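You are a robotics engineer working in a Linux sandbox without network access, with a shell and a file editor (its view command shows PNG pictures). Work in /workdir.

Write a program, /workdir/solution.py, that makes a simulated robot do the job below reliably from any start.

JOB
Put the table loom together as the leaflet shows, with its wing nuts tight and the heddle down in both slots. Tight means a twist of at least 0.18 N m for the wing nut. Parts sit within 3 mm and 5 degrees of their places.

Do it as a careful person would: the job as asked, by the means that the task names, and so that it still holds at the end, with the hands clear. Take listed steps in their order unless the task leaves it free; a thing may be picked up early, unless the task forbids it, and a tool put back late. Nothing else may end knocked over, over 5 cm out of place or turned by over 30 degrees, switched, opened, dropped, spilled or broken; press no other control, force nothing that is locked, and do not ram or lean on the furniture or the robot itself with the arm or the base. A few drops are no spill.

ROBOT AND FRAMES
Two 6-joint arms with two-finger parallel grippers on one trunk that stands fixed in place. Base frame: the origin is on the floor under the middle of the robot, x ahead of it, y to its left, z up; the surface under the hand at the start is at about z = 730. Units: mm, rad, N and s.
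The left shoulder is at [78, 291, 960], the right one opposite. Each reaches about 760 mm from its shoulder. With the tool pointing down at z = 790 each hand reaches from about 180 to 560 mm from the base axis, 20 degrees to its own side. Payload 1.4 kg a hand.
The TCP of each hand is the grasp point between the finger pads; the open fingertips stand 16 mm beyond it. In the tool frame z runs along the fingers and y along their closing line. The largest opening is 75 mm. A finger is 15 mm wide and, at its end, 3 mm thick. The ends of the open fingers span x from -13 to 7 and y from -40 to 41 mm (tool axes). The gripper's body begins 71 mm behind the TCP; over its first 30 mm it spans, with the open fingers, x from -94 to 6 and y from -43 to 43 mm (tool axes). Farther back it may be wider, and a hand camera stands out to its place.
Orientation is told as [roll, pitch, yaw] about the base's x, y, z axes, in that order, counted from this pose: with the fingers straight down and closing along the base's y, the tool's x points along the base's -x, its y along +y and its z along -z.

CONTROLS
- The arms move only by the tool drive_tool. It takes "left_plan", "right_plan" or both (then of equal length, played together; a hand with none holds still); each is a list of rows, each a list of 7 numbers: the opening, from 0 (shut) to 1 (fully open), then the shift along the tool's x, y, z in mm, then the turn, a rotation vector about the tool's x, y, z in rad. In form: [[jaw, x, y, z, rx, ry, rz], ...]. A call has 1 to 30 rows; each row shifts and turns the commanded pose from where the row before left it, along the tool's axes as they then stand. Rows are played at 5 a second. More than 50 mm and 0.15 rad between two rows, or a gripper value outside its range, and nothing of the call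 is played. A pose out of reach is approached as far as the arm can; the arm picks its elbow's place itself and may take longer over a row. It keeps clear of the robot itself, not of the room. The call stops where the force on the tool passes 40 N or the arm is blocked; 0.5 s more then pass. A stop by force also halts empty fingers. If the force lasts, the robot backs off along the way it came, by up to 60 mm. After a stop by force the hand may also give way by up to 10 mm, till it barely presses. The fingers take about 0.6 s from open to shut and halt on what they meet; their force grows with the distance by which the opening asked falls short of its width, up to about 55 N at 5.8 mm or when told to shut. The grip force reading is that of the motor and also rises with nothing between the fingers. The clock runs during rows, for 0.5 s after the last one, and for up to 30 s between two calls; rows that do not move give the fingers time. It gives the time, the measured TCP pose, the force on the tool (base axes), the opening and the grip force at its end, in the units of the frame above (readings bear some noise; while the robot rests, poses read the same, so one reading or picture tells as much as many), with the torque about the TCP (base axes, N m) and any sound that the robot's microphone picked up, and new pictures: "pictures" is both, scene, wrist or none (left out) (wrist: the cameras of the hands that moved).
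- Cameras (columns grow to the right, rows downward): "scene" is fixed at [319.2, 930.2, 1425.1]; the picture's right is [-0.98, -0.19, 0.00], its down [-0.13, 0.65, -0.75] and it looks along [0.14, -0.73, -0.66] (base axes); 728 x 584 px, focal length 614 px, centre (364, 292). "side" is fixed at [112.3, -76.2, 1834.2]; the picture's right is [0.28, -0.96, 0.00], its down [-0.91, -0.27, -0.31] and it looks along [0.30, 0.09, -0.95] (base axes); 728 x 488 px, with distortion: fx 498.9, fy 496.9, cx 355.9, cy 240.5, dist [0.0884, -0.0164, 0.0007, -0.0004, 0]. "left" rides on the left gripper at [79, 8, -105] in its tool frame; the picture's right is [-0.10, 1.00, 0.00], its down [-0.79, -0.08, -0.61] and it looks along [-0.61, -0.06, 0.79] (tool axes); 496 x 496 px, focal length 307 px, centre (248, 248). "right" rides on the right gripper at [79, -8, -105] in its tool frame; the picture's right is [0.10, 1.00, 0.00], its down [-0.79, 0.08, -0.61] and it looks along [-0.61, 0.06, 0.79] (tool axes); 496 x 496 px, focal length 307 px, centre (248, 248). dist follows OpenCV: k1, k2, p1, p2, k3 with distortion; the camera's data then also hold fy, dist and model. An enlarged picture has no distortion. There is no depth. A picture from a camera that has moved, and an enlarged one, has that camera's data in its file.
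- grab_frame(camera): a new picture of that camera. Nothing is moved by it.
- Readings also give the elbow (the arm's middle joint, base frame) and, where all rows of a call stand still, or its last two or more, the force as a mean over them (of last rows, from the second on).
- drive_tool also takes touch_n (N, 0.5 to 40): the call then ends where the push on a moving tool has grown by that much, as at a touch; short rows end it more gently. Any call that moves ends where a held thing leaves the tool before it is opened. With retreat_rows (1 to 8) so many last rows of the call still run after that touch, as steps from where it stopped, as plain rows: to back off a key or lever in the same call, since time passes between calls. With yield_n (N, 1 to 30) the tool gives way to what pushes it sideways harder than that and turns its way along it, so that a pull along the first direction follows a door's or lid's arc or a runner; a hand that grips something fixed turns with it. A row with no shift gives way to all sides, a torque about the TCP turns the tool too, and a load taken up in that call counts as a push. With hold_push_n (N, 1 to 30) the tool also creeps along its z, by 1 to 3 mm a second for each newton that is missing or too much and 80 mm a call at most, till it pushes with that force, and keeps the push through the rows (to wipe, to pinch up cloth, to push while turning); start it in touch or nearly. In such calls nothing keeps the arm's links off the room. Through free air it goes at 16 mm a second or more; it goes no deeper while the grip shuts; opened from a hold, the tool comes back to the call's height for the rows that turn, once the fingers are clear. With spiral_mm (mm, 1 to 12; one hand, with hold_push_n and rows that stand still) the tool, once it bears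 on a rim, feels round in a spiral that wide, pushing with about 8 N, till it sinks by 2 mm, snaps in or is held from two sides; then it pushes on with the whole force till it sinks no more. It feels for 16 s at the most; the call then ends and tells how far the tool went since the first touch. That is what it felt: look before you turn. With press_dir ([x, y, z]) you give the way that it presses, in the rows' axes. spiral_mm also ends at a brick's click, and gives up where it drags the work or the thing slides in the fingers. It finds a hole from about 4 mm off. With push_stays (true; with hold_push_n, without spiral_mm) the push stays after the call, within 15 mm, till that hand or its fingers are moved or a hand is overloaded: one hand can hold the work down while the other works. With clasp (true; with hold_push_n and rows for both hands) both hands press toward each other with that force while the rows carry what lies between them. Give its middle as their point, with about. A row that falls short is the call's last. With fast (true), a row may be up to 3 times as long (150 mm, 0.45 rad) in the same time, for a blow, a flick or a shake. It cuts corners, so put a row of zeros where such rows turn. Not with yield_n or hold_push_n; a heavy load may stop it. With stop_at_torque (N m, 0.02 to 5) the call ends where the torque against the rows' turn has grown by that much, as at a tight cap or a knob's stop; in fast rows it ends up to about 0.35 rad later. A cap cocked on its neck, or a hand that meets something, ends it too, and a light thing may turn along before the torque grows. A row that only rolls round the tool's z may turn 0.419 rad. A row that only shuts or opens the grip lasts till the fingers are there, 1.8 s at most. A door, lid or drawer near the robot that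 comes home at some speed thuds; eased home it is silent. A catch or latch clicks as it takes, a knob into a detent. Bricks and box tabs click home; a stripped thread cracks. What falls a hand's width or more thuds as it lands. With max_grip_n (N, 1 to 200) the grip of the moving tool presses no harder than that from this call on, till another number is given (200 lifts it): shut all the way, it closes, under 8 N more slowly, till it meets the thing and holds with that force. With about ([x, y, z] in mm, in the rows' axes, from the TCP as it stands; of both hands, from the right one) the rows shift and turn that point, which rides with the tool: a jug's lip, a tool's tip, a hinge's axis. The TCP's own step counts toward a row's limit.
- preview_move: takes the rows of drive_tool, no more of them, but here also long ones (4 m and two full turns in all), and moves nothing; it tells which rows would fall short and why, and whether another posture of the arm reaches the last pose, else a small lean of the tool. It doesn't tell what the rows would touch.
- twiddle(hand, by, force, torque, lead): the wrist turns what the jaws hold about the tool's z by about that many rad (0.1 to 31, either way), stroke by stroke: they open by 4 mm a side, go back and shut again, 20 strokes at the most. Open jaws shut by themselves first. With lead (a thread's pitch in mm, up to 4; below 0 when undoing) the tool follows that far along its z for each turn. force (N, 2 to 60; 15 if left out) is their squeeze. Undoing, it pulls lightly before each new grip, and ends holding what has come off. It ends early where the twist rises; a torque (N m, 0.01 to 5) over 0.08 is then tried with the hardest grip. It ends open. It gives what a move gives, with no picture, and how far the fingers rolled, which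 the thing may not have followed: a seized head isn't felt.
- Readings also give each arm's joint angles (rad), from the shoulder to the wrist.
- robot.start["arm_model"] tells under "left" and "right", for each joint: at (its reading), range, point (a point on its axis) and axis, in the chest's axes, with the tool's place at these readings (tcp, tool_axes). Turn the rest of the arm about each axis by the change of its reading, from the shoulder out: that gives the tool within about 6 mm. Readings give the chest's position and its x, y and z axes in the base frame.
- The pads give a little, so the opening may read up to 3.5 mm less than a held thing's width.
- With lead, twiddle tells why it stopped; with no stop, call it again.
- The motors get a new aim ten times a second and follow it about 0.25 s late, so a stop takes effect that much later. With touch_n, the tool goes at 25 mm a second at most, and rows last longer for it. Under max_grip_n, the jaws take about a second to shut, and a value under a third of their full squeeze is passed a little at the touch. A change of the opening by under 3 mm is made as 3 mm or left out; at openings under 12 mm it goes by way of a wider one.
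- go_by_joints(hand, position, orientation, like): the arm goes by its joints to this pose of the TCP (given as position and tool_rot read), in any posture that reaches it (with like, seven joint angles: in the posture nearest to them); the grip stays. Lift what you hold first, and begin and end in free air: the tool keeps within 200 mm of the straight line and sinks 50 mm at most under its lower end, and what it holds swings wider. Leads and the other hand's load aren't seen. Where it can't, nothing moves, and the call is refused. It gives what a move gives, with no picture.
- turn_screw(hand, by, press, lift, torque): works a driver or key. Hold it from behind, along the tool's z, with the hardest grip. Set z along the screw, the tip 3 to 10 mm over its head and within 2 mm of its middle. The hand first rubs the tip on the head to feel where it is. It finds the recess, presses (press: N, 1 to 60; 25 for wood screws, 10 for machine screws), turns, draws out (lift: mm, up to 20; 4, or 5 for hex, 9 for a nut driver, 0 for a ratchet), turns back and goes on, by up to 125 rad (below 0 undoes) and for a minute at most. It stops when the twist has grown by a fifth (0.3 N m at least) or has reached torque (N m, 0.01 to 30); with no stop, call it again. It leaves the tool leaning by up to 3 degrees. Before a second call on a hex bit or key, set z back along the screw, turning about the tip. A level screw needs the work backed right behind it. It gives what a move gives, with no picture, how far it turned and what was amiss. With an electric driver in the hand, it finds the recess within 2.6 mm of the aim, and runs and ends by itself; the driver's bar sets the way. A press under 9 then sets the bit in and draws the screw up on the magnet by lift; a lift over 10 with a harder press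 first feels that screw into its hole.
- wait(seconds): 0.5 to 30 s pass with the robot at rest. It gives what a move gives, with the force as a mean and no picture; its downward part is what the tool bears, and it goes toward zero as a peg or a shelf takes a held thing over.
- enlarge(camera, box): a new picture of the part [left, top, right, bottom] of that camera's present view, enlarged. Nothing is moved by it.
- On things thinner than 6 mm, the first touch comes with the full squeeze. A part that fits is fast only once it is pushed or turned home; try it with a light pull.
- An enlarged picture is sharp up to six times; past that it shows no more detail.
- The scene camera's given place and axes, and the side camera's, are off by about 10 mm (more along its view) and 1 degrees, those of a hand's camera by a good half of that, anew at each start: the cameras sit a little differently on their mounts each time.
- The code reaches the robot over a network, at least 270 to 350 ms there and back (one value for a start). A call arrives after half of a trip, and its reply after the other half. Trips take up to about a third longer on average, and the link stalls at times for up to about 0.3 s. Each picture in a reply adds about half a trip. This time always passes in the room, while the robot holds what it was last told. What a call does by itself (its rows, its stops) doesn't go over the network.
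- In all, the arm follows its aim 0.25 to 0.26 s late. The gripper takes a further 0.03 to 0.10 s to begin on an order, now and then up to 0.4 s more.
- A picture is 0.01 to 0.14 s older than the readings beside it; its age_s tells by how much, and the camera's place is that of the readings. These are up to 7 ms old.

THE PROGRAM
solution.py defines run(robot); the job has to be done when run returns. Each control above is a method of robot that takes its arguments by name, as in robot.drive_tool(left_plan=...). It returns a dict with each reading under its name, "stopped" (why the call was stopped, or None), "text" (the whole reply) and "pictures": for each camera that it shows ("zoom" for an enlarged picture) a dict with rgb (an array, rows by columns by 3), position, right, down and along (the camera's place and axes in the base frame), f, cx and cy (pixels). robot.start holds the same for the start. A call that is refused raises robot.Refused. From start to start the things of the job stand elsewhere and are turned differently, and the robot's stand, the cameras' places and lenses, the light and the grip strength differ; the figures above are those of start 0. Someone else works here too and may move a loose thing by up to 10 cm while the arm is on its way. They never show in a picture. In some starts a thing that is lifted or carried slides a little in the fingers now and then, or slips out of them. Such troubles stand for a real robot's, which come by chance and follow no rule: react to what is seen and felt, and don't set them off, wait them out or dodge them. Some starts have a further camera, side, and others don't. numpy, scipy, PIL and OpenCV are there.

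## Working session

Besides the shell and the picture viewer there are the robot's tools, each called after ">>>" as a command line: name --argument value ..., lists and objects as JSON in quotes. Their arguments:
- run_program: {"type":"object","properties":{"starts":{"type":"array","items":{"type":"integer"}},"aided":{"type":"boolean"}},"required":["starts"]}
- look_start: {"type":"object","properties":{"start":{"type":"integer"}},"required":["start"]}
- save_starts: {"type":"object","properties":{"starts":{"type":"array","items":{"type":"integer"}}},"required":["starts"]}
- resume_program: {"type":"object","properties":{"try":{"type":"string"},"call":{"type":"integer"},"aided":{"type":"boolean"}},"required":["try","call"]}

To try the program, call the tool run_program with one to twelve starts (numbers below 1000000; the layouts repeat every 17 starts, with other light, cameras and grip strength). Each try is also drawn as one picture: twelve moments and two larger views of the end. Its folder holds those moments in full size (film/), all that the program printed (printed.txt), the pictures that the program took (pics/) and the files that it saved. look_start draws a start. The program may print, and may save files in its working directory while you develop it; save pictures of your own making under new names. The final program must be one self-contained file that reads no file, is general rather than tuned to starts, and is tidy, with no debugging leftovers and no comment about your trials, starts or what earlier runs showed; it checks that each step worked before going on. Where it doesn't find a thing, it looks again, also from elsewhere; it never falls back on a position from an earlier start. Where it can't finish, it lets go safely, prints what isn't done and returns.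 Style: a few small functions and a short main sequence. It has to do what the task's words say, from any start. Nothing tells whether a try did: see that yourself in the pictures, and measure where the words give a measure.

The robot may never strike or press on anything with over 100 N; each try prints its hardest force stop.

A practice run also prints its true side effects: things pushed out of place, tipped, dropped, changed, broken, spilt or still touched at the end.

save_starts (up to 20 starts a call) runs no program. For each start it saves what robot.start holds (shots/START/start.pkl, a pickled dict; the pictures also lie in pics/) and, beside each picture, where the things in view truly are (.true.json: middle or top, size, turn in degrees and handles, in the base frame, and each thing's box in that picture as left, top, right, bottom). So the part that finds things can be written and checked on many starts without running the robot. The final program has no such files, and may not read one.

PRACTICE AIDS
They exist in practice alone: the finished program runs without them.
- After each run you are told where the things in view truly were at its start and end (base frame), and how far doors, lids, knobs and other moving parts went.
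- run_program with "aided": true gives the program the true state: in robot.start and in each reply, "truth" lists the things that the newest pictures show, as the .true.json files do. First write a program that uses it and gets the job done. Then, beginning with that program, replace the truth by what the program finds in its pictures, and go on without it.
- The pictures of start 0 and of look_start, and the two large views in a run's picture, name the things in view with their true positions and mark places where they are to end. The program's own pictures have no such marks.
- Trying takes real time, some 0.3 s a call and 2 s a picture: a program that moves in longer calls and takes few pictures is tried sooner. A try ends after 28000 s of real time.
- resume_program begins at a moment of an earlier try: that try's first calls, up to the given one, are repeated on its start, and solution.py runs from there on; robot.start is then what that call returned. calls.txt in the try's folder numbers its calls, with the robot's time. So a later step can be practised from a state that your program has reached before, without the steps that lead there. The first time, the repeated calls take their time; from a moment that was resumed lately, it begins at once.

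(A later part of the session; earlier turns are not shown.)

```bash
cd /workdir; cat src/h_bench.py src/i_plan.py
```

```text
# ---------------------------------------------------------------- the bench

COUNTS = {"beam": 2, "rail": 2, "shuttle": 1, "block": 2, "riser": 4, "nut": 4, "heddle": 1}
SURVEY = [(215, 400, 1000, 0), (370, 400, 1020, 0.1), (430, 370, 1060, 0.45),
          (430, 130, 1060, 0.45), (360, 130, 1010, 0.1), (215, 130, 1000, 0)]
BED_VIEWS = [(330, 0, 0), (290, 1.3, 0), (300, 0, 0.5), (360, -0.6, 0.2), (290, -1.3, 0)]
CRUISE = TABLE + 118


def raised(T, z):
    return shift(z=z) @ T


def flat(T, z=TABLE):
    return shift(*T[:2, 3], z, yaw_of(T))


def nearest(kind, T, old):
    """Of the poses that look the same as T, the one nearest to the old one."""
    change = yaw_of(old) - yaw_of(T)
    return T @ shift(yaw=change if kind == "riser" else change - wrap(change, PI))


def reachable(arm, X):
    """X, moved level as far as is needed to bring it into reach and clear of the robot."""
    inward = (arm.chain.foot - X[:3, 3])[:2]
    for _ in range(50):
        q = arm.joints(X)
        if q[2] < arm.chain.straight() + 0.2 or q[3] > arm.chain.high[3] - 0.05:
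            X = shift(*(4 * inward / norm(inward))) @ X
        elif arm.leeway(X) < 6:
            X = shift(4) @ X
        else:
            break
    return X


def view_pose(arm, target, distance, roll=0.0, lean=0.0):
    """A tool pose from which the camera has the target in the clear part of its picture."""
    out = target - arm.chain.foot
    for more in np.arange(0, 1.0, 0.1):
        R = rot((0, 0, np.arctan2(out[1], out[0]))) @ rot((0, -lean - more, 0)) @ rot((0, 0, roll)) @ DOWN
        X = frame(target - R @ (arm.lens[:3, 3] + distance * np.array([-0.34, 0, 0.94])), R)
        if arm.slack(X) > 0.08:
            return X


def look(arm, T=None, half=None):
    """A view from where the arm is; with T, an enlarged one that reaches half mm around T."""
    if T is None:
        return View(arm, arm.snap())
    x, y, z = apply(inv(arm.pose() @ arm.mount()), T[:3, 3])
    size = np.clip(arm.optics["f"] * half / z, 42, 248)
    u = np.clip(np.array([x, y]) / z * arm.optics["f"] + 248, size, 496 - size)
    return View(arm, arm.snap(np.r_[u - size, u + size]))


class Part:
    """A thing on the table: its kind, its pose, and its seat on the bed once it is there."""

    def __init__(self, kind, pose):
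        self.kind, self.shape, self.pose = kind, SHAPES[kind], pose
        self.seat, self.tight, self.moves = None, False, 0


class Bench:
    """The arms and all that is known about the things in front of them."""

    def __init__(self, robot):
        self.arms = [Arm(robot, "left"), Arm(robot, "right")]
        self.parts, self.bed = [], Part("bed", np.eye(4))
        self.loom, self.bare = self.bed.shape, None
        self.busy, self.carried = None, None  # the arm over the table; the plan and grip of what it holds

    def loose(self, *kinds):
        return [p for p in self.parts if p.seat is None and p.kind in (kinds or COUNTS)]

    def seated(self, *kinds):
        return [p for p in self.parts if p.seat is not None and p.kind in (kinds or COUNTS)]

    def things(self, *but):
        """Shape, pose and a margin of doubt for the bed, the parts and the heddle's stand."""
        stands = [(SHAPES["stand"], flat(p.pose), 1.0) for p in self.loose("heddle") if p not in but]
        return stands + [(p.shape, p.pose, 1.0) for p in (self.bed, *self.parts) if p not in but]

    def set_bed(self, T):
        self.bed.pose = flat(T)
        for part in self.seated():
            part.pose = self.bed.pose @ part.seat

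    def fix(self, part, seat):
        """Notes that a part is in its seat. The firm ones serve as landmarks from then on."""
        part.seat, part.pose = seat, self.bed.pose @ seat
        firm = [(p.shape, p.seat) for p in self.seated("riser", "rail", "beam", "block")]
        self.loom = joined([(self.bed.shape, np.eye(4)), *firm])

    def park(self, arm):
        side = np.sign(arm.chain.foot[1])
        self.travel(arm, tool_pose((200, 430 * side, 1000), 0.6 * side))
        self.busy = None

    def travel(self, arm, X):
        """Goes to X over everything on the table."""
        if self.busy not in (None, arm):
            self.park(self.busy)
        self.busy = arm
        load = [apply(self.carried[1], self.carried[0].part.shape.skin)] if self.carried else []
        points = np.vstack([*hand_shape(75, True).solids, *load])

        def high(T):
            return reachable(arm, raised(T, max(0, CRUISE - apply(T, points)[:, 2].min())))

        start = arm.pose(arm.goal)
        a, b = arm.joints(high(start)), arm.joints(high(X))
        across = [arm.joints(high(arm.pose(q))) for q in np.linspace(a, b, int(np.abs(b - a).max() / 0.085) + 2)]
        path = arm.straight(start, high(start), 25) + across[1:] + arm.straight(high(X), X, 25)
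        if not arm.follow(path):
            raise Trouble("the arm was stopped on its way")
        arm.trim()

    def views(self, arm, poses):
        found = []
        for X in poses:
            if X is not None:
                self.travel(arm, reachable(arm, X))
                found.append(look(arm))
        return found

    def survey(self, arm, attempt):
        """Views of an arm's half of the table; each attempt takes them from somewhat elsewhere."""
        side, away = np.sign(arm.chain.foot[1]), 40 * np.sin(attempt * np.array([2.0, 1.2]))
        arm.jaw = 1.0
        return self.views(arm, [tool_pose((x + away[0], y * side + 50 + away[1], z), 0, tilt) for x, y, z, tilt in SURVEY])

    def circle_bed(self, arm, ways):
        return self.views(arm, [view_pose(arm, self.bed.pose[:3, 3] + (0, 0, 18), *way) for way in ways])

    def spot_bed(self, views):
        """Finds the bed by its colours, turned as nearly as before as its outline allows."""
        T = candidates("bed top", views, GRID, 1)[0][0]
        T = fit(views, SHAPES["bed top"], T, (20, 20, 1, 0.004, 0.004, 0.2), None, (), (30, 24, 20), LOOKS["bed top"][0])[0]
        self.set_bed(nearest("bed", T, self.bed.pose))

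    def calibrate(self, views):
        """Calibrates the arms and their cameras on the bare bed, and so finds its exact pose."""
        hands = []
        for arm in self.arms:
            own = [v for v in views if v.arm is arm]
            arm.white = white_of(own)
            hands += [s for _, s in sorted(map(hand_sight, own), key=lambda r: -r[0])[:2]]
        self.spot_bed(views)
        views = views + [view for arm in self.arms[::-1] for view in self.circle_bed(arm, BED_VIEWS)]
        for _ in range(2):
            sights = bed_sights(views, self.bed.pose)
            if len(sights) < 6:
                raise Trouble("the bed is not found")
            bed = adjust(self.arms, self.bed.pose, sights, hands)
            for view in views:
                view.update()
            self.set_bed(facing(views, bed))
        note("bed", self.bed.pose[:2, 3], 57.3 * yaw_of(self.bed.pose), len(sights))  #dbg

    def locate(self, views, hiding=()):
        """The bed's pose as these views show it, with their small errors of height and tilt."""
        others = [*((p.shape, p.pose, 1.5) for p in self.seated("shuttle", "nut", "heddle")), *hiding]
        pivot, spread, fits = frame(views[0].tool[:3, 3]), (3, 3, 0.5, 0.002, 0.002, 0.01), []
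        for reaches in (8, 6, 4, 3, 2), (18, 14, 10, 8, 6, 4, 3, 2):
            T = flat(fit(views, self.loom, self.bed.pose, spread, pivot, others, reaches)[0])
            fits.append(fit(views, self.loom, T, spread, pivot, others))
        T, quality, _ = max(fits, key=lambda r: r[1])
        note("   bed", quality, untwist(inv(self.bed.pose) @ T) * DEG)  #dbg
        if quality < 0.2:
            raise Trouble("the bed is not where it was")
        self.set_bed(T)
        return T

    def explore(self, attempt):
        """Looks the table over for the bed, the loose parts and bare places."""
        for arm in self.arms:
            self.park(arm)
        views = [view for arm in self.arms for view in self.survey(arm, attempt)]
        if self.bare is None:
            self.calibrate(views)
        else:
            self.spot_bed(views)
            self.locate(best_views(views, "bed", self.bed.pose, 2))
        self.parts = self.seated()
        for kind, count in COUNTS.items():
            self.parts += [Part(kind, T) for T in find(kind, views, count - len(self.seated(kind)), self.things())]
        table = cv2.GaussianBlur(overhead(views, "table", GRID, TABLE), (0, 0), 1) > 0.4
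        self.bare = np.maximum(table, silhouette(self.things(), GRID, 18))
        cv2.imwrite(f"bare{attempt}.png", np.uint8(self.bare * 255 - 100 * silhouette(self.things(), GRID, 0)))  #dbg


# ---------------------------------------------------------------- choosing grasps

SEATS = {  # the leaflet's steps: places on the bed, and the height above them at which a part engages
    "shuttle": ([shift(0, -39, 20)], 14),
    "riser": ([shift(*at, 20) for at in BOLTS], 59),
    "rail": ([shift(105 * a, 0, 34, PI / 2) for a in SIDES], 45),
    "beam": ([shift(0, 85 * a, 52) for a in SIDES], 27),
    "nut": ([shift(*at, 74) for at in BOLTS], 5),
    "block": ([shift(105 * a, 0, 52, PI / 2) for a in SIDES], 14),
    "heddle": ([shift(0, 0, 25)], 14),
}
GRIPS = {  # height of the pinch, and its offsets toward the camera, the best first
    "shuttle": (7, (20, 0, -20)), "riser": (6, (0,)), "rail": (8, (25, 40, 10, -15)), "beam": (7, (36, 50, 15, -20, -50)),
    "nut": (5.5, (0,)), "block": (18, (0,)), "heddle": (60, (48, 65, 20)),
}
TILTS = (0, 0.15, 0.3, 0.45, 0.6, -0.2, -0.4)
STEEP = (0.75, 0.88)
LEANS = (0.15, -0.15, 0.3, -0.3, 0.45, -0.45, 0.6, -0.6)
PINCH = shift(1, 0, -10)


def turns(count):
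    return [shift(yaw=2 * PI * i / count) for i in range(count)]


class Grasp:
    """Where the tool is in a part's frame, how wide and deep it takes the part, and how awkward that is."""

    def __init__(self, kind, offset, tilt, yaw, lean):
        skin = SHAPES[kind].skin[SHAPES[kind].skin[:, 2] > GRIPS[kind][0] - 4.5]
        G = shift(-offset, 0, GRIPS[kind][0], yaw) @ frame(R=rot((lean, 0, 0))) @ tool_pose((0, 0, 0), 0, tilt) @ PINCH
        self.width = np.ptp(apply(inv(G), skin)[:, 1])
        self.opening = min(75, self.width + 20)
        lowest = min(apply(G, tip)[:, 2].min() for tip in hand_shape(round(self.opening)).solids[:2])
        self.pose, self.depth = raised(G, max(0, 1.2 - lowest)), skin[:, 2].max() - max(1.2, lowest)
        self.cost = 0.15 * GRIPS[kind][1].index(offset) + 1.5 * abs(tilt) + 6 * abs(lean) + abs(np.sin(2 * yaw)) + 0.2 * abs(yaw)
        self.settled = Grasp(kind, offset, tilt, yaw, 0) if lean else self  # leaning pads may turn the part flat against them


@cache
def grasps(kind, rough):
    """The grasps of a kind. Rough ones only serve to move a part about on the table."""
    small, rough = SHAPES[kind].radius < 60, rough or kind == "heddle"
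    yaws = [0, PI / 2] if kind == "block" else [0]
    if rough and kind in ("nut", "block"):
        yaws += [step * PI / 8 for step in (1, -1, 2, -2, 3, -3)]
    ways = product(GRIPS[kind][1], TILTS + STEEP * rough, yaws, (0, *LEANS[:4 if small else None] * rough))
    return [Grasp(kind, *way) for way in ways]


def ease(arm, X, rise):
    """The arm's slack at X and that far above it; ample slack counts no more than enough."""
    slack = arm.slack(X)
    return slack if slack < 0 else min(slack, arm.slack(raised(X, rise)), (arm.leeway(X) - 4) / 100, 0.3)


def room(X, gap, things):
    """The least distance between the hand at X and the table or a thing."""
    hand = hand_shape(round(gap), True)
    return min(apply(X, hand.skin)[:, 2].min() - TABLE + 1, *(clearance(hand, X, *t[:2]) for t in things))


class Plan:
    """An arm, a grasp, and the poses in which a part is taken up and put down."""

    def __init__(self, arm, part, grasp, source, target, cost):
        self.arm, self.part, self.grasp, self.source, self.target, self.cost = arm, part, grasp, source, target, cost

    def to(self, target, cost):
        return Plan(self.arm, self.part, self.grasp, self.source, target, self.cost + cost)

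    def ease(self, pose, rise):
        return min(ease(self.arm, pose @ grasp.pose, rise) for grasp in {self.grasp, self.grasp.settled})

    def has_room(self, bench, pose, more=()):
        things = [*bench.things(self.part), (self.part.shape, pose), *more]
        return room(raised(pose, 2) @ self.grasp.pose, self.grasp.opening, things) > 3.5


def takes(bench, part, pose, rough=False):
    """The ways in which an arm reaches the part at that pose, without a target yet; the best first."""
    found = []
    for arm, grasp, turn in product(bench.arms, grasps(part.kind, rough), turns(16 if part.kind == "riser" else 2)):
        slack = ease(arm, pose @ turn @ grasp.pose, 10) if distance(arm, pose) < 800 else 0
        if slack > 0.02:
            found.append(Plan(arm, part, grasp, pose @ turn, None, grasp.cost - 2 * slack))
    return sorted(found, key=lambda p: p.cost)


def direct_plan(bench, part, pose, seat):
    """The best way to bring a part from that pose to a seat in one go, or None."""
    targets = [bench.bed.pose @ seat @ turn for turn in turns(16 if part.kind in ("riser", "nut") else 2)]
    found, tried = [], set()
    for take in takes(bench, part, pose):
        if found and take.cost > found[0].cost + 1:
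            break
        if (take.arm, take.grasp) not in tried and take.has_room(bench, take.source):
            tried.add((take.arm, take.grasp))
            slacks = [take.ease(T, SEATS[part.kind][1] + 14) for T in targets]
            plans = [take.to(T, 0.05 * abs(take.arm.joints(T @ take.grasp.pose)[5]) - 3 * slack)
                     for T, slack in zip(targets, slacks) if slack > 0.05]
            found += islice((p for p in sorted(plans, key=lambda p: p.cost) if p.has_room(bench, p.target)), 1)
            found.sort(key=lambda p: p.cost)
    return found[0] if found else None


def free_spots(bench, part, avoid=()):
    """Poses in which the part would lie on bare table, clear of everything else."""
    taken, spots = np.maximum(1 - bench.bare, silhouette([*bench.things(part), *avoid], GRID, 8)), []
    for yaw in np.arange(8) * PI / 8:
        blocked = cv2.filter2D(taken, -1, footprint(part.shape, yaw, 18))[::8, ::8]
        spots += [shift(x, y, TABLE, yaw + half) for x, y, _ in GRID[::8, ::8][blocked < 2] for half in (0, PI)]
    return spots


def distance(arm, T):
    return norm((T[:3, 3] - arm.chain.foot)[:2])


def drop_spots(bench, take, spots, user):
    """The spots at which a taken part can be put down, those handiest for the next user first."""
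    spots = sorted(spots, key=lambda T: abs(distance(user, T) - 370) + 0.5 * abs(distance(take.arm, T) - 400))
    return (T for T in spots if distance(take.arm, T) < 700 and take.ease(T, 25) > 0.12 and take.has_room(bench, T))


def service(arm, kind, place):
    """The arm's slack when it puts a part in at that place with the best of the plainer grasps."""
    return max(ease(arm, place @ turn @ grasp.pose, SEATS[kind][1] + 14) - grasp.cost / 20
               for grasp, turn in product(grasps(kind, False), turns(2)) if grasp.cost < 1.2)


def relay_plan(bench, part, seat, avoid=()):
    """The best way to move a part to a free spot from which its seat is easier to reach, or None."""
    place = bench.bed.pose @ seat
    user = max(bench.arms, key=lambda arm: service(arm, part.kind, place) - distance(arm, place) / 1e4)
    spots, found = free_spots(bench, part, avoid) if part.kind != "heddle" else [], []
    for take in islice((t for t in takes(bench, part, part.pose, True) if t.has_room(bench, t.source)), 4):
        for T in islice(drop_spots(bench, take, spots, user), 0, 30, 3):
            onward = direct_plan(bench, part, T, seat)
            found.append(take.to(T, (onward.cost if onward else distance(user, T) / 100) - take.ease(T, 25)))
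    return min(found, key=lambda p: p.cost, default=None)
```

```bash
cd /workdir; cat src/j_work.py src/k_nuts.py
```

```text
# ---------------------------------------------------------------- picking and placing

def inspect(bench, arm, part):
    """Measures a lying part from where the arm is."""
    others, view = bench.things(part), look(arm)
    ray = view.pose[:3, 3] - part.pose[:3, 3]
    spread = (6, 6, 0.1 if ray[2] > 0.6 * norm(ray) else 3, 0.001, 0.001, 0.25)
    starts = part.pose, match(part.kind, [view], part.pose, others)[0]
    T, quality, _ = max((fit([view], part.shape, X, spread, None, others, (8, 6, 4, 3, 2, 2)) for X in starts), key=lambda r: r[1])
    sharp = 0  #dbg
    if part.shape.radius < 60:
        view = look(arm, T, part.shape.radius + 15)
        T, sharp, _ = fit([view], part.shape, T, spread, None, others, (10, 8, 6, 4, 3, 2, 2, 1.5))
        quality = max(quality, sharp)
    note("inspect", part.kind, (T - part.pose)[:3, 3], 57.3 * wrap(yaw_of(T) - yaw_of(part.pose), PI), quality, sharp)  #dbg
    show(view, [(part.shape, T)], others)  #dbg
    if quality < 0.3:
        raise Trouble(f"the {part.kind} is not where it was")
    part.pose = nearest(part.kind, flat(T, T[2, 3]), part.pose)


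def stroke(arm, X, depth):
    """Rises, comes straight down on X and goes on by depth. Alike strokes meet alike friction."""
    here, top = arm.pose(arm.goal), reachable(arm, raised(X, 14))
    a, b = (reachable(arm, raised(T, max(top[2, 3], here[2, 3]) - T[2, 3])) for T in (here, top))
    path = arm.straight(here, a, 6) + arm.straight(a, b, 12) + arm.straight(b, top, 9) + [arm.joints(top)]
    arm.follow(path + arm.straight(top, X, 4) + arm.straight(X, raised(X, -depth), 3))


def pick(bench, plan):
    """Takes the part and lifts it."""
    arm, part, grasp, aim = plan.arm, plan.part, plan.grasp, np.zeros(3)
    GRASP[0] = plan.grasp.settled.pose; note("PLAN", part.kind, arm.side, part.pose[:2, 3].round(), plan.target[:3, 3].round(), plan.grasp.cost, plan.cost, "call", arm.robot.n, "t", time.time() % 10000)  #dbg
    part.pose, part.moves, arm.jaw = plan.source, part.moves + 1, 1.0
    if part.moves > 5:
        raise Trouble(f"the {part.kind} gets no nearer to its place")
    bench.travel(arm, reachable(arm, raised(part.pose @ grasp.pose, grasp.depth + 45)))
    inspect(bench, arm, part)
    arm.jaw, level = grasp.opening / 75, part.pose[2, 3]
    for _ in range(4):
        stroke(arm, frame(aim) @ raised(part.pose @ grasp.pose, grasp.depth), grasp.depth)
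        short = (arm.pose() - part.pose @ grasp.pose)[2, 3] - 1.5  # the table may stop the fingertips early
        part.pose = raised(part.pose, np.clip(short, 0, max(0, level + 6 - part.pose[2, 3])))
        inspect(bench, arm, part)
        miss = (part.pose @ grasp.pose - arm.pose())[:3, 3]
        note("at grasp", miss, arm.miss(), "F", arm.reply[arm.side + "_force"])  #dbg
        if norm(miss[:2]) < 1.8 + part.shape.radius / 50 and abs(miss[2]) < 3:
            break
        aim = np.clip(aim + 0.8 * (arm.miss() - aim), (-5, -5, 0), 5)
    if norm(miss) > 6:
        raise Trouble(f"the hand does not get at the {part.kind}")
    offset = shift(*(miss @ arm.pose()[:3, :3] * (1, 0, 1)))
    arm.grip(0, 200 if grasp.settled is grasp else 10)
    note("gripped", arm.gap, grasp.width)  #dbg
    bench.carried = plan, offset @ inv(grasp.pose)
    arm.move(reachable(arm, raised(part.pose @ grasp.pose, 35)), step=6)
    arm.grip(0)
    note("lifted", arm.gap)  #dbg
    settle(bench)


def settle(bench):
    """Tells by the finger gap whether the carried part is still there, and whether it has turned flat against the pads."""
    plan, held = bench.carried
    if plan.arm.gap < 3:
        raise Trouble(f"the {plan.part.kind} is not in the hand")
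    if plan.arm.gap < plan.grasp.settled.width + 0.3:
        held = held @ plan.grasp.pose @ inv(plan.grasp.settled.pose)
        plan.grasp, bench.carried = plan.grasp.settled, (plan, held)


def see_held(bench):
    """Measures the carried part in the hand. Gives the views and its pose in the tool frame."""
    settle(bench)
    (plan, held), arm = bench.carried, bench.busy
    part = plan.part
    views = [look(arm)]
    if part.shape.radius < 60:
        views.append(look(arm, arm.pose() @ held, part.shape.radius + 25))
    tool, spread = views[0].tool, (2, 0.7, 2, 0.015, 0.04, 0.2 if part.kind == "nut" else 0.015)
    T = tool @ held
    for reaches in (8, 6, 4, 3, 2), (4, 3, 2, 1.5), (3, 2, 1.5, 1.2):
        T, quality, _ = fit(views, part.shape, T, spread, tool @ inv(PINCH), reaches=reaches)
    note("   held", quality, untwist(inv(tool) @ T @ GRASP[0]) * DEG, arm.gap)  #dbg
    bench.carried = plan, inv(tool) @ T
    return views, inv(tool) @ T


def measure(bench):
    """The carried part's pose in the hand and the bed's pose, both as the hand camera sees them now."""
    before = bench.carried[1], bench.bed.pose  #dbg
    views, held = see_held(bench)
    shape, T = bench.carried[0].part.shape, views[0].tool @ held
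    bed = bench.locate(views, [(shape, T, 2.0)])
    show(views[-1], [(shape, T), (bench.loom, bed)], [(shape, T, 0.0)])  #dbg
    record(bench, views, before, held, bed)  #dbg
    return held, bed


def heights(part, T):
    """The heights of the part's two ends when it is at T."""
    return apply(T, np.outer(SIDES, (max(0, part.shape.skin[:, 0].max() - 17), 0, 0)))[:, 2]


def press_home(arm, part, held, place):
    """Slides a part down its bolts or pins; where it sticks, eases it and rocks it a little. Gives the height left."""
    for attempt in range(4):
        here = inv(place) @ arm.pose() @ held
        rock = twist(np.r_[0, 0, 0, np.cos(2.4 * attempt), np.sin(2.4 * attempt) / 2, 0] * 0.012 * attempt)
        over = place @ shift(*here[:2, 3] / 2, here[2, 3] + 4 * (attempt > 0), yaw_of(here) / 2) @ rock
        if attempt:
            arm.move(over @ inv(held), step=3)
        arm.move(raised(over, place[2, 3] - over[2, 3] - 6) @ inv(held), step=4, touch_n=14)
        left = heights(part, inv(place) @ arm.pose() @ held).max()
        note("home", attempt, untwist(inv(place) @ arm.pose() @ held) * DEG, "F", arm.reply[arm.side + "_force"], bool(arm.reply["stopped"]))  #dbg
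        if left < 3.5 + 1.5 * attempt:
            break
    return left


def engage(bench, arm, part, seat):
    """Lowers the carried part in strokes until its holes take the bolts or pins, and slides it home.

    Where it comes to rest on their tips instead, that height tells the camera's error of depth.
    """
    depth, small, rests, top = SEATS[part.kind][1], part.shape.radius < 60, [], -2.0
    gate = raised(seat, depth)
    bench.travel(arm, reachable(arm, raised(bench.bed.pose @ gate @ inv(bench.carried[1]) @ shift(35 * small), 60)))
    held, bed = measure(bench)
    aim = bed @ gate
    for attempt in range(18):
        stroke(arm, aim @ inv(held), 13)
        used, (held, bed) = held, measure(bench)
        tool = inv(bed @ gate) @ arm.pose()
        here, off = tool @ held, untwist(tool @ used)
        height = heights(part, here).max()
        note("stroke", part.kind, attempt, untwist(here) * DEG, heights(part, here), "F", arm.reply[arm.side + "_force"], "err", true_error(bench, bed))  #dbg
        if height < top - min(5.0, 0.6 * depth):
            centred = abs(here[0, 3]) < 1.2 + attempt / 10 if part.kind == "heddle" else norm(here[:2, 3]) < 5
            if centred and (part.kind == "nut" or press_home(arm, part, held, bed @ seat) < 0.4 * depth):
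                return
        elif height < 5:
            rests.append(height)
            top = sorted(rests)[len(rests) // 2]
        ray = here[:3, 3] - (tool @ arm.mount())[:3, 3]
        bias = ray[:2] / min(ray[2], -0.7 * norm(ray)) * top * small * bool(rests)
        x, y, turn = 0.7 * max(0, attempt - 1) ** 0.5 * np.cos(attempt * np.array([2.4, 2.4, 1.0]) - (0, PI / 2, 0))
        aim = aim @ shift(*((x * (part.kind != "heddle"), y) + bias - off[:2]), 0, turn / 250 - off[5])
    arm.move(raised(arm.pose(), 30), step=5)
    raise Trouble(f"the {part.kind} does not go on")


def let_go(bench, arm, opening):
    arm.move(raised(arm.pose(), -1), step=3)
    arm.grip(opening)
    bench.carried = None
    arm.move(reachable(arm, raised(arm.pose(), 45)), step=8)


def misfit(bench, views, part, seat):
    """The pose of a part relative to its seat, as the views show it."""
    bed, best = bench.locate(views, [(part.shape, bench.bed.pose @ seat, 2.0)]), (None, 0.25)
    for z in np.arange(0, SEATS[part.kind][1] + 5, 8):
        T, quality, _ = fit(views, part.shape, raised(bed @ seat, z), (2, 2, 2, 0.02, 0.02, 0.03), None,
                            bench.things(part), (6, 4, 3, 2, 1.5, 1.2))
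        best = max(best, (inv(bed @ seat) @ T, quality - 0.1 * (z > 0)), key=lambda r: r[1])
    note("misfit", part.kind, best[1], None if best[0] is None else untwist(best[0]) * DEG)  #dbg
    show(views[0], [(part.shape, bed @ seat @ (np.eye(4) if best[0] is None else best[0]))], bench.things(part))  #dbg
    if best[0] is None:
        raise Trouble(f"the {part.kind} is not in its place")
    return best[0]


def fit_in(bench, plan):
    """Carries out a plan whose target is a seat, and looks whether the part sits there."""
    arm, part, seat = plan.arm, plan.part, inv(bench.bed.pose) @ plan.target
    pick(bench, plan)
    engage(bench, arm, part, seat)
    let_go(bench, arm, plan.grasp.opening)
    if part.kind != "nut":
        arm.grip(75)
        off = misfit(bench, [look(arm)], part, seat)
        note("TRUE", arm.robot.near(bench.bed.pose @ seat, part.kind))  #dbg
        if part.kind in ("shuttle", "block", "heddle") and (heights(part, off).max() > 5 or abs(off[0, 3]) > 2.6):
            part.pose = flat(bench.bed.pose @ seat @ off, TABLE + (seat @ off)[2, 3])
            return
    bench.fix(part, seat)


def put_down(bench, target):
    """Sets the carried part on the table."""
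    arm, plan = bench.busy, bench.carried[0]
    bench.travel(arm, reachable(arm, raised(target @ inv(bench.carried[1]), 25)))
    views, held = see_held(bench)
    show(views[-1], [(plan.part.shape, arm.pose() @ held)])  #dbg
    target = target @ shift(yaw=yaw_of(inv(target) @ arm.pose() @ held))
    stroke(arm, raised(target @ inv(held), 3), 10)
    note("down", untwist(inv(target) @ arm.pose() @ held) * DEG, "F", arm.reply[arm.side + "_force"])  #dbg
    plan.part.pose = flat(arm.pose() @ held, target[2, 3])
    let_go(bench, arm, plan.grasp.opening)
    inspect(bench, arm, plan.part)
    plan.part.pose = flat(plan.part.pose, target[2, 3])
    note("TRUE", arm.robot.near(plan.part.pose, plan.part.kind))  #dbg


def relay(bench, part, seat, avoid=()):
    """Moves a part to a better place on the table."""
    plan = relay_plan(bench, part, seat, avoid)
    if plan is None:
        rake(bench, part)
    else:
        pick(bench, plan)
        put_down(bench, plan.target)


# ---------------------------------------------------------------- tightening

FORK, WIDE, HALF_TURN = 19.0, 48.0, PI + 0.15
FORK_SLANTS = [(0, 0), (0.12, 0), (0.24, 0), (0, -0.1), (0.2, 0.1), (0, -0.2), (0.2, 0.2), (0.1, -0.28)]  # tilt and lean
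TIGHT = 0.52  # as the wrist reads it; its friction makes up a part of that


class Fork:
    """A way to swing a hand half a turn about a bolt, with a fingertip on each side of the nut's hub."""

    def __init__(self, arm, bolt, tilt, lean):
        out = bolt - arm.chain.foot
        heading = np.arctan2(out[1], out[0])
        self.arm, self.bolt, self.tilt = arm, bolt, tilt
        self.lean = rot(lean * np.array([np.sin(heading), -np.cos(heading), 0] if lean > 0 else [0, -1, 0]))
        self.first, self.last = heading + HALF_TURN / 2, heading - HALF_TURN / 2
        self.slack = min(ease(arm, self.pose(h), 0) for h in np.linspace(self.first, self.last, 9))

    def pose(self, heading, gap=FORK):
        rise = (11 if gap else 8.5) + np.sqrt(1 - self.lean[2, 2] ** 2) * max(0, gap - FORK) / 2
        return frame(self.bolt + (0, 0, rise), self.lean) @ tool_pose((0, 0, 0), heading, self.tilt) @ PINCH

    def swing(self, end, gap, **options):
        """Sets the fingers to a gap and turns them to a heading. True if not stopped."""
        arm, middle = self.arm, (self.first + self.last) / 2
        start = middle + wrap(yaw_of(frame(R=self.lean.T) @ arm.pose(arm.goal) @ frame(R=DOWN)) - middle)
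        headings = [start] * (arm.jaw != gap / 75) + list(np.linspace(start, end, int(abs(end - start) / 0.22) + 2))
        arm.jaw = gap / 75
        return arm.follow([arm.joints(self.pose(h, gap)) for h in headings], swing=0.27, fast=True, **options)

    def wrench(self, start):
        """Shuts the fingers on the nut and turns it in small steps until it is tight. Gives the torque."""
        for heading in np.arange(start, self.last, -0.2):
            self.swing(heading, 0)
            torque = self.arm.reply[self.arm.side + "_wrist_torque"][2]
            if torque > 0.15: note("  step", 57.3 * (self.first - heading), torque, self.arm.gap, self.arm.miss())  #dbg
            if torque > TIGHT:
                break
        return torque


def best_fork(arms, bolt):
    """The most upright fork with ample slack, or else the one with the most."""
    forks = []
    for (tilt, lean), arm in product(FORK_SLANTS, sorted(arms, key=lambda arm: distance(arm, frame(bolt)))):
        forks.append(Fork(arm, bolt, tilt, lean))
        if forks[-1].slack > 0.14:
            break
    return max(forks, key=lambda fork: fork.slack)


def see_nut(bench, arm, nut):
    """Looks at a nut on its bolt. Gives the bolt's place, the nut's heading and its height above the beam."""
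    views = [look(arm)]
    bed, at = bench.locate(views), shift(*nut.seat[:2, 3], 68)
    starts = [bed @ nut.seat @ turn for turn in turns(16)[:8]]
    T, quality, _ = max((fit(views, nut.shape, X, (0.3, 0.3, 2, 0.001, 0.001, 0.3), reaches=(4, 3, 2, 1.5)) for X in starts),
                        key=lambda r: r[1])
    show(views[0], [(nut.shape, T), (bench.loom, bed)], [(nut.shape, T, 0.0)])  #dbg
    height = (inv(bed @ at) @ T)[2, 3]
    note("nut", quality, height, 57.3 * yaw_of(T))  #dbg
    if quality < 0.2:
        nut.seat = None
        raise Trouble("the nut is not on its bolt")
    nut.seat = at @ shift(z=np.clip(height, 0, 6), yaw=yaw_of(T) - yaw_of(bed))
    return (bed @ at)[:3, 3], yaw_of(T), height


def tighten(bench, nut):
    """Runs a nut down with the fingers as a fork around its wings, until the wrist feels it tight."""
    fork = best_fork(bench.arms, apply(bench.bed.pose, (*nut.seat[:2, 3], 68)))
    arm, snug, torque = fork.arm, False, 0.0
    note("TIGHTEN", arm.side, fork.tilt, np.arccos(fork.lean[2, 2]), fork.slack, "call", arm.robot.n)  #dbg
    arm.jaw = WIDE / 75
    bench.travel(arm, reachable(arm, raised(fork.pose(fork.first, WIDE), 35)))
    fork.bolt = see_nut(bench, arm, nut)[0]
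    stroke(arm, raised(fork.pose(fork.first, WIDE), 17), 17)
    for _ in range(30):
        arm.trim()
        fork.bolt, wings, height = see_nut(bench, arm, nut)
        if torque > TIGHT:
            break
        lag = wrap(wings - fork.first, PI)
        start = fork.first if abs(lag) < 0.7 else fork.first - (-0.2 - lag) % PI
        if start != fork.first:
            fork.swing(start, WIDE)
        if snug or height < 0.4:
            torque = fork.wrench(start)
        else:
            snug = not fork.swing(fork.last, FORK, stop_at_torque=0.2) and height < 1.5
        note(" turn", 57.3 * lag, arm.miss(), "T", arm.reply[arm.side + "_wrist_torque"][2], arm.gap, "t", time.time() % 10000, "call", arm.robot.n)  #dbg
        fork.swing(fork.first, WIDE)
    arm.move(reachable(arm, raised(arm.pose(), 40)), step=10)
    nut.tight = torque > TIGHT and height < 1.5
    if not nut.tight:
        raise Trouble("a nut does not run down tight")
```

```bash
cd /workdir; cat src/l_far.py src/m_main.py dev/save.py dev/bm.py dev/b7.py dev/sh.py
```

```text
# ---------------------------------------------------------------- what lies too far

def rake(bench, part):
    """Draws a part that no grasp reaches nearer, with the shut fingertips pressed on its top."""
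    arm = min(bench.arms, key=lambda a: distance(a, part.pose))
    out = (part.pose[:3, 3] - arm.chain.foot) * (1, 1, 0) / distance(arm, part.pose)
    top = {"nut": 10}.get(part.kind, part.shape.skin[:, 2].max())
    holds = (tool_pose(back * out + (0, 0, top), np.arctan2(out[1], out[0]), tilt) @ shift(z=-13, yaw=roll)
             for back, tilt, roll in product((3, -2, -7), np.arange(0.8, 1.3, 0.05), (1.95, -1.95)))
    hold = next((H for H in holds if ease(arm, frame(part.pose[:3, 3]) @ H, 5) > 0
                 and room(frame(part.pose[:3, 3]) @ H, 0, bench.things(part)) > 2.5), None)
    part.moves += 1
    if hold is None or part.moves > 5:
        raise Trouble(f"the {part.kind} is out of reach")
    note("RAKE", part.kind, arm.side, distance(arm, part.pose), hold[:3, 2], "call", arm.robot.n)  #dbg
    arm.jaw = 0.0
    bench.travel(arm, reachable(arm, raised(frame(part.pose[:3, 3]) @ hold, 45)))
    inspect(bench, arm, part)
    stroke(arm, reachable(arm, raised(frame(part.pose[:3, 3]) @ hold, 20)), 1)
    inspect(bench, arm, part)
    X = frame(part.pose[:3, 3]) @ hold
    stroke(arm, X, 8)
    arm.move(frame(-60 * out) @ raised(X, -8), step=3)
    part.pose = flat(frame((arm.pose() - X)[:3, 3]) @ part.pose)
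    arm.move(raised(arm.pose(), 35), step=6)
    inspect(bench, arm, part)
    part.pose = flat(part.pose)


def within_reach(bench, bed, slack):
    """Whether, with the bed at that pose, the long parts can be put in and the nuts turned."""
    places = [(kind, bed @ seat) for kind in ("beam", "rail", "shuttle") for seat in SEATS[kind][0]]
    return (all(any(service(arm, *place) > slack for arm in bench.arms) for place in places)
            and all(best_fork(bench.arms, apply(bed, (*at, 68))).slack > slack for at in BOLTS))


def tow(bench, at, way):
    """Hooks a finger behind a bolt and tows the bed that way."""
    def hook(heading, tilt):
        return tool_pose(apply(bench.bed.pose, (*at, 42)), np.arctan2(way[1], way[0]) + heading, tilt) @ shift(5)

    def worth(arm, *how):
        return min(ease(arm, frame(t * way) @ hook(*how), 0) for t in (0, 1.5)) + min(0, room(hook(*how), 12, things) - 8)

    things = bench.things(bench.bed)
    arm, *how = max(product(bench.arms, (PI / 2, -PI / 2), (0, 0.2, -0.2)), key=lambda w: worth(*w))
    note("TOW", at, way, arm.side, how, worth(arm, *how), "call", arm.robot.n)  #dbg
    arm.jaw = 40 / 75
    bench.travel(arm, reachable(arm, raised(hook(*how), 70)))
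    bench.locate([look(arm)])
    stroke(arm, raised(hook(*how), 20), 20)
    arm.grip(12)
    goal, aim = frame(way) @ hook(*how), np.zeros(3)
    for _ in range(4):
        arm.move(frame(aim) @ goal, step=5)
        note("towed", (goal - arm.pose())[:3, 3], "F", arm.reply[arm.side + "_force"])  #dbg
        aim = np.clip(aim + 0.8 * (goal - arm.pose())[:3, 3], -40, 40)
    let_go(bench, arm, 40)
    bench.set_bed(frame(way / 2) @ bench.bed.pose)
    arm.jaw = 1.0
    views = bench.circle_bed(arm, [(400, 0, 0)])
    bench.set_bed(fit(views, SHAPES["bed top"], bench.bed.pose, (20, 20, 1, 0.004, 0.004, 0.2), None, (), (30, 30, 24, 18, 12, 8), "pale")[0])
    bench.locate(views)
    note("bed now", bench.bed.pose[:2, 3], 57.3 * yaw_of(bench.bed.pose)); show(views[0], [(bench.loom, bench.bed.pose)])  #dbg


def bring_bed(bench):
    """If need be, tows the bed until a hand can swing about each of its bolts."""
    def sweep(goal):
        return [(bench.bed.shape, between(start, goal, t) @ shift(yaw=yaw)) for t, yaw in ((0.5, 0.1), (0.5, -0.1), (1, 0))]

    def in_way(goal):
        return [p for p in bench.loose() if any(clearance(*s, p.shape, p.pose) < 12 for s in sweep(goal))]

    start = bench.bed.pose
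    if bench.seated() or within_reach(bench, start, 0.07):
        return
    shifts = sorted(product(range(-120, 50, 10), range(-100, 101, 20)), key=norm)
    goals = list(islice((T for T in (shift(*s) @ start for s in shifts) if within_reach(bench, T, 0.13)), 8))
    if not goals:
        raise Trouble("the bed's bolts are out of reach")
    goal = min(goals, key=lambda T: norm((T - start)[:2, 3]) + sum(p.shape.radius for p in in_way(T)))
    note("bed goal", goal[:2, 3], [p.kind for p in in_way(goal)])  #dbg
    for part in in_way(goal):
        relay(bench, part, SEATS[part.kind][0][0], sweep(goal))
    for _ in range(8):
        ways = [apply(goal, (*at, 0)) - apply(bench.bed.pose, (*at, 0)) for at in BOLTS]
        at, way = max(zip(BOLTS, ways), key=lambda w: norm(w[1]) + w[1] @ bench.bed.pose[:3, :2] @ w[0] / 135)
        tow(bench, at, way * min(1, 40 / norm(way)))
        if within_reach(bench, bench.bed.pose, 0.08):
            return
    raise Trouble("the bed does not come near enough")


def clear_around(bench):
    """Moves away the nuts and blocks that the finished frame would wall in."""
    walls = [(SHAPES[kind], bench.bed.pose @ seat) for kind in ("rail", "beam", "nut") for seat in SEATS[kind][0]]
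    for part in bench.loose("nut", "block"):
        if not bench.seated() and norm((part.pose - bench.bed.pose)[:2, 3]) < 250:
            if not any(take.has_room(bench, take.source, walls) for take in takes(bench, part, part.pose)):
                relay(bench, part, SEATS[part.kind][0][0], [(bench.bed.shape, shift(-40) @ bench.bed.pose)])


# ---------------------------------------------------------------- the job

def open_seats(bench, kind):
    return [s for s in SEATS[kind][0] if all(norm((s - p.seat)[:2, 3]) > 5 for p in bench.seated(kind))]


def install(bench, kind):
    """Brings one more part of a kind to its seat, or else nearer to it."""
    parts, seats = bench.loose(kind), open_seats(bench, kind)
    if not parts:
        raise Trouble(f"a {kind} is not found")
    plans = [[direct_plan(bench, part, part.pose, seat) for seat in seats] for part in parts]
    costs = np.array([[plan.cost if plan else 5 + norm((part.pose - bench.bed.pose @ seat)[:2, 3]) / 500
                       for seat, plan in zip(seats, row)] for part, row in zip(parts, plans)])
    i, j = min(zip(*linear_sum_assignment(costs)), key=lambda ij: costs[ij])
    if plans[i][j]:
        fit_in(bench, plans[i][j])
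    else:
        relay(bench, parts[i], seats[j])
    save(bench, f"bench{bench.arms[0].robot.n}.pkl")  #dbg


def assemble(bench):
    """Takes the leaflet's steps that are still open, in their order."""
    bring_bed(bench)
    clear_around(bench)
    for kind in SEATS:
        while True:
            for nut in bench.seated("nut"):
                if not nut.tight:
                    tighten(bench, nut)
                    save(bench, f"bench{bench.arms[0].robot.n}.pkl")  #dbg
            if not open_seats(bench, kind):
                break
            install(bench, kind)


def release(bench):
    """Frees the hand after a mishap: what it still holds is set down on bare table, the heddle in its stand."""
    arm = bench.busy
    if bench.carried and arm.gap > 3:
        plan = bench.carried[0]
        spots = [] if plan.part.kind == "heddle" else free_spots(bench, plan.part)
        with suppress(Trouble):
            put_down(bench, next(drop_spots(bench, plan, spots, arm), plan.source))
    if arm:
        let_go(bench, arm, arm.gap + 15)


def report(bench):
    missing = [f"{len(open_seats(bench, kind))} x {kind}" for kind in SEATS if open_seats(bench, kind)]
    missing += ["tightening a nut" for nut in bench.seated("nut") if not nut.tight]
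    print("Not done: " + ", ".join(missing) if missing else "The loom is put together.")


def run(robot):
    robot = Logged(robot)  #dbg
    bench = Bench(robot)
    for attempt in range(7):
        try:
            bench.explore(attempt)
            save(bench, f"bench{bench.arms[0].robot.n}.pkl")  #dbg
            assemble(bench)
            break
        except Trouble as trouble:
            note("TROUBLE", trouble, "call", robot.n, robot.all())  #dbg
            print(f"Looking again: {trouble}.")
            release(bench)
    for arm in bench.arms:
        with suppress(Trouble):
            bench.park(arm)
    report(bench)
    robot.grab_frame(camera="scene"); note("END", robot.all())  #dbg
def save(bench,name='bench.pkl'):
    def flatten(o): return {k:v for k,v in o.__dict__.items() if k not in('shape','chain','robot','reply','optics')}
    d=dict(arms=[dict(flatten(a),optics=dict(f=a.optics['f'])) for a in bench.arms],chains=[a.chain.__dict__ for a in bench.arms],parts=[flatten(p) for p in bench.parts],bed=flatten(bench.bed),busy=None if bench.busy is None else bench.arms.index(bench.busy),bare=None if bench.bare is None else np.packbits(bench.bare>0))
    pickle.dump(d,open(name,'wb'))
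def restore(robot,path):
    d=pickle.load(open(path,'rb')); b=Bench.__new__(Bench); b.arms=[]
    for fa,fc in zip(d['arms'],d['chains']):
        a=Arm.__new__(Arm); a.__dict__.update(fa); a.chain=Chain.__new__(Chain); a.chain.__dict__.update(fc); a.robot=robot; b.arms.append(a)
    def part(f):
        p=Part(f['kind'],f['pose']); p.__dict__.update(f); return p
    b.parts=[part(f) for f in d['parts']]; b.bed=part(d['bed']); b.busy=None if d['busy'] is None else b.arms[d['busy']]
    b.loom=b.bed.shape; b.carried=None
    b.bare=np.float32(np.unpackbits(d['bare'])[:GRID[...,0].size].reshape(GRID.shape[:2])) if d.get('bare') is not None else None
    for p in b.seated()[:1]: b.fix(p,p.seat)
    return b
class Logged:
    def __init__(s,r,n=0): s.r=r; s.start=r.start; s.Refused=r.Refused; s.n=n
    truth=()
    def short(s,t): return f"{t['name'].split()[-1]}{[round(v) for v in t['centre']]} {t['yaw']:.0f}/{t.get('tilt')}"
    def near(s,T,kind=''): return [s.short(t) for t in s.truth if norm(np.array(t['centre'][:2])-T[:2,3])<30 and t['name'].endswith(kind)]
    def all(s): return '; '.join(s.short(t) for t in s.truth)
    def __getattr__(s,name):
        f=getattr(s.r,name)
        def g(**k):
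            out=f(**k); s.n+=1
            if out.get('truth') and name=='grab_frame': t=out['truth']; s.truth=t['things'] if isinstance(t,dict) else t
            if name not in('grab_frame','enlarge'):
                extra=[l for l in out['text'].split('\n') if not l.startswith(('left_','right_','clock','chest','stopped')) and 'joints allow' not in l and 'out of reach' not in l]
                if extra: note('TEXT',s.n,extra)
                open('replies.txt','a').write(f"#{s.n} {name} {[(a,len(b) if a.endswith('plan') else b) for a,b in k.items()]}\n{out['text']}\n")
            return out
        return g
MID={'bed':39.5,'shuttle':8.5,'riser':7,'rail':16,'beam':11.5,'nut':9,'block':21,'heddle':34}
def true_error(bench,bed):
    """estimate minus truth of the held part's centre, in the true bed's axes; and true tilt"""
    plan,held=bench.carried; arm=plan.arm; k=plan.part.kind; T=arm.pose()@held; c=apply(T,(0,0,MID[k]))
    tb=[t for t in arm.robot.truth if t['name']=='loom bed']; tp=[t for t in arm.robot.truth if t['name'].endswith(k) and norm(np.array(t['centre'])-c)<30]
    if not tb or not tp: return None
    B=shift(*tb[0]['centre'][:2],730,yaw_of(bed)+wrap(np.radians(tb[0]['yaw'])-yaw_of(bed),PI))
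    return np.r_[apply(inv(bed),c)-apply(inv(B),tp[0]['centre']),tp[0]['tilt']].round(1)
def record(bench,views,before,held,bed):
    plan=bench.carried[0]; arm=plan.arm
    with open('measures.pkl','ab') as f:
        pickle.dump(dict(views=[(v.n,v.gap) for v in views],side=arm.side,kind=plan.part.kind,before=before,held=held,bed=bed,grasp=plan.grasp.pose,target=plan.target,
            seated=[(p.kind,p.seat) for p in bench.seated()],truth=arm.robot.truth,force=arm.reply[arm.side+'_force'],call=arm.robot.n),f)
exec(open('/workdir/dev/lib.py').read()); exec(open('/workdir/dev/save.py').read())
import json
from PIL import Image
def note(*a): pass
def picture(path):
    d=json.load(open(path[:-4]+'.json')); d['rgb']=np.array(Image.open(path).convert('RGB')); return d
def view_of(arm,path,gap=75):
    p=picture(path); arm.q=arm.chain.ik(camera_pose(p)@inv(arm.lens)); arm.gap=gap; return View(arm,p)
def hand_pics(run):
    return [f for f in sorted(glob.glob(f'/workdir/runs/{run}/pics/*.png'),key=lambda f:int(os.path.basename(f).split('_')[0])) if os.path.basename(f).split('_')[1][:-4] in('left','right','zoom') and not os.path.basename(f).startswith('000')]
def records(run):
    out=[]
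    with open(f'/workdir/runs/{run}/measures.pkl','rb') as f:
        while True:
            try: out.append(pickle.load(f))
            except EOFError: return out
def first_bench(run):
    return restore(None,min(glob.glob(f'/workdir/runs/{run}/bench*.pkl'),key=lambda f:int(os.path.basename(f)[5:-4])))
_B={}
def setup(run,r):
    if run not in _B: _B[run]=first_bench(run),hand_pics(run)
    b,pics=_B[run]; arm=b.arms[r['side']=='right']; b.parts=[]; b.bed.pose=r['before'][1].copy()
    key=(run,len(r['seated']))
    for k,s in r['seated']:
        p=Part(k,b.bed.pose@s); p.seat=s; b.parts.append(p)
    if _B.get('key')!=key:
        b.loom=b.bed.shape
        for p in b.parts[:1]: b.fix(p,p.seat)
        _B['key']=key
    return b,arm,[view_of(arm,pics[n-1],gap) for n,gap in r['views']]
def terr(r,T,bed):
    k=r['kind']; c=apply(T,(0,0,MID[k]))
    tb=[t for t in r['truth'] if t['name']=='loom bed']; tp=sorted([t for t in r['truth'] if t['name'].endswith(k) and norm(np.array(t['centre'])-c)<30],key=lambda t:norm(np.array(t['centre'])-c))
    if not tb or not tp: return None
    B=shift(*tb[0]['centre'][:2],730,yaw_of(bed)+wrap(np.radians(tb[0]['yaw'])-yaw_of(bed),PI))
    return apply(inv(bed),c)-apply(inv(B),tp[0]['centre'])
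def true_bed(R,j):
    """true bed pose with the yaw refined from risers seated on it at any moment at which it lay the same"""
    tb=[t for t in R[j]['truth'] if t['name']=='loom bed']
    if not tb: return None
    tb=tb[0]; y=np.radians(tb['yaw']); y+=round((yaw_of(R[j]['bed'])-y)/PI)*PI; B=shift(*tb['centre'][:2],730,y); P={}
    for r in R:
        o=[t for t in r['truth'] if t['name']=='loom bed']
        if o and o[0]['centre']==tb['centre'] and o[0]['yaw']==tb['yaw']:
            for t in r['truth']:
                if t['name'].endswith(('riser','nut')) and t['centre'][2]>750:
                    p=apply(inv(B),t['centre'])[:2]
                    for at in BOLTS:
                        if norm(p-at)<3 and (t['centre'][2]==757 or t['centre'][2]==807): P[(at,tuple(t['centre']))]=p
    A=[np.diag([1/.3,1/.3,1/.005])]; b=[np.zeros(3)]
    for (at,_),p in P.items():
        s=0.42*np.sqrt(sum(k[0]==at for k in P)); A.append(np.array([[1,0,-at[1]],[0,1,at[0]]])/s); b.append((p-at)/s)
    d=np.linalg.lstsq(np.vstack(A),np.concatenate(b),rcond=None)[0]
    return B@shift(d[0],d[1],0,d[2])
def cases(runs,most=4):
    out=[]
    for run in runs:
        R=records(run); n=0
        for j,r in enumerate(R):
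            n=n+1 if j and np.array_equal(r['target'],R[j-1]['target']) else 0
            if n>=most: continue
            B=true_bed(R,j)
            if B is None: continue
            b,arm,views=setup(run,r); c=apply(views[0].tool@r['held'],(0,0,MID[r['kind']]))
            tp=sorted([t for t in r['truth'] if t['name'].endswith(r['kind']) and norm(np.array(t['centre'])-c)<30],key=lambda t:norm(np.array(t['centre'])-c))
            if not tp or (r['kind']=='nut' and len(tp)>1): continue
            t=apply(inv(B),tp[0]['centre'])
            if abs(t[2]-apply(inv(r['bed']),c)[2])>8 and r['kind']!='heddle': continue
            out.append(dict(run=run,j=j,n=n,r=r,true=t,tilt=tp[0]['tilt'],tyaw=np.radians(tp[0]['yaw']+90*(r['kind'] in('rail','block')))-yaw_of(B)))
    return out
def err(c,T,bed): return apply(inv(bed)@T,(0,0,MID[c['r']['kind']]))-c['true']
def name(c): return f"{c['run'].replace('034_start','')}:{c['j']}{c['r']['kind'][:3]}"
def summary(tag,C,E,lim=2.5):
    E=np.array(E); d=norm(E[:,:2]); ok=d<lim
    print(f"{tag}: n={len(d)} med {np.median(d):.2f} rms(ok) {np.sqrt((d[ok]**2).mean()):.2f} >1.7: {(d>1.7).sum()} >{lim}: {(~ok).sum()} z {E[:,2].mean():.2f}+-{E[:,2].std():.2f} |",' '.join(f'{name(c)}={x:.1f}' for c,x in zip(C,d) if x>=lim),flush=True)
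exec(open('/workdir/dev/bm.py').read())
C=pickle.load(open('tmp/cases.pkl','rb'))
half=int(sys.argv[1]); C=[c for c in C if c['n']<3]
def search(views,shape,start,spread,pivot,others,axes,blur=2.0,count=5,reaches=(3,2.5,2,1.5,1.2,1),pen=1.0,dbg=False):
    moves=np.array(list(product(*axes))); sp=np.array(spread)
    score=agreement(views,shape,start,moves,pivot,others,blur)-pen*((moves/sp)**2).sum(1)/2
    fits=[]
    for _ in range(count):
        d=moves[score.argmax()]; score[(np.abs(moves-d)<=np.array([2.1,2.1,2.1,1,1,1])).all(1)]=-1e9
        T,q,H=fit(views,shape,start,spread,pivot,others,reaches,guess=pivot@twist(d)@inv(pivot)@start)
        e=untwist(inv(pivot)@T@inv(start)@pivot)
        fits.append((agreement(views,shape,T,np.zeros((1,6)),pivot,others,1.0)[0]-pen*((e/sp)**2).sum()/2,T,q))
    return sorted(fits,key=lambda r:-r[0])
def old(b,views,others):
    pivot, spread, fits = frame(views[0].tool[:3, 3]), (3, 3, 0.5, 0.002, 0.002, 0.01), []
    for reaches in (8, 6, 4, 3, 2), (18, 14, 10, 8, 6, 4, 3, 2):
        T = flat(fit(views, b.loom, b.bed.pose, spread, pivot, others, reaches)[0])
        fits.append(fit(views, b.loom, T, spread, pivot, others))
    return max(fits, key=lambda r: r[1])[0]
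g=np.arange(-12,12.1,1.0); AX=(g,g,[0],[0],[0],np.arange(-3,4)*0.008)
def new(spread,**k):
    return lambda b,views,others: search(views,b.loom,b.bed.pose,spread,frame(views[0].tool[:3,3]),others,AX,**k)[0][1]
V={'old':old,'tight':new((4,4,.5,.002,.002,.012)),'mid':new((4,4,1.5,.005,.005,.012)),'loose':new((4,4,3,.012,.012,.012))}
V=dict(list(V.items())[half::2]); E={k:[] for k in V}; t={k:0 for k in V}
for c in C:
    r=c['r']; b,arm,views=setup(c['run'],r); T=views[0].tool@r['held']
    others=[*((p.shape,p.pose,1.5) for p in b.seated('shuttle','nut','heddle')),(SHAPES[r['kind']],T,2.0)]
    for k,f in V.items():
        t0=time.time(); E[k].append(err(c,T,f(b,views,others))); t[k]+=time.time()-t0
for k in V: summary(f'{k} {t[k]/len(C):.2f}s',C,E[k])
# sh.py run pattern [k] : list show numbers before matching stroke lines
import sys,re
L=open(f'/workdir/runs/{sys.argv[1]}/notes.txt').read().split('\n'); last=None
for i,l in enumerate(L):
    if l.startswith('  show'): last=int(l.split()[1])
    elif re.search(sys.argv[2],l): print(i+1,f'[s{last}]',l[:int(sys.argv[3]) if len(sys.argv)>3 else 190])
```

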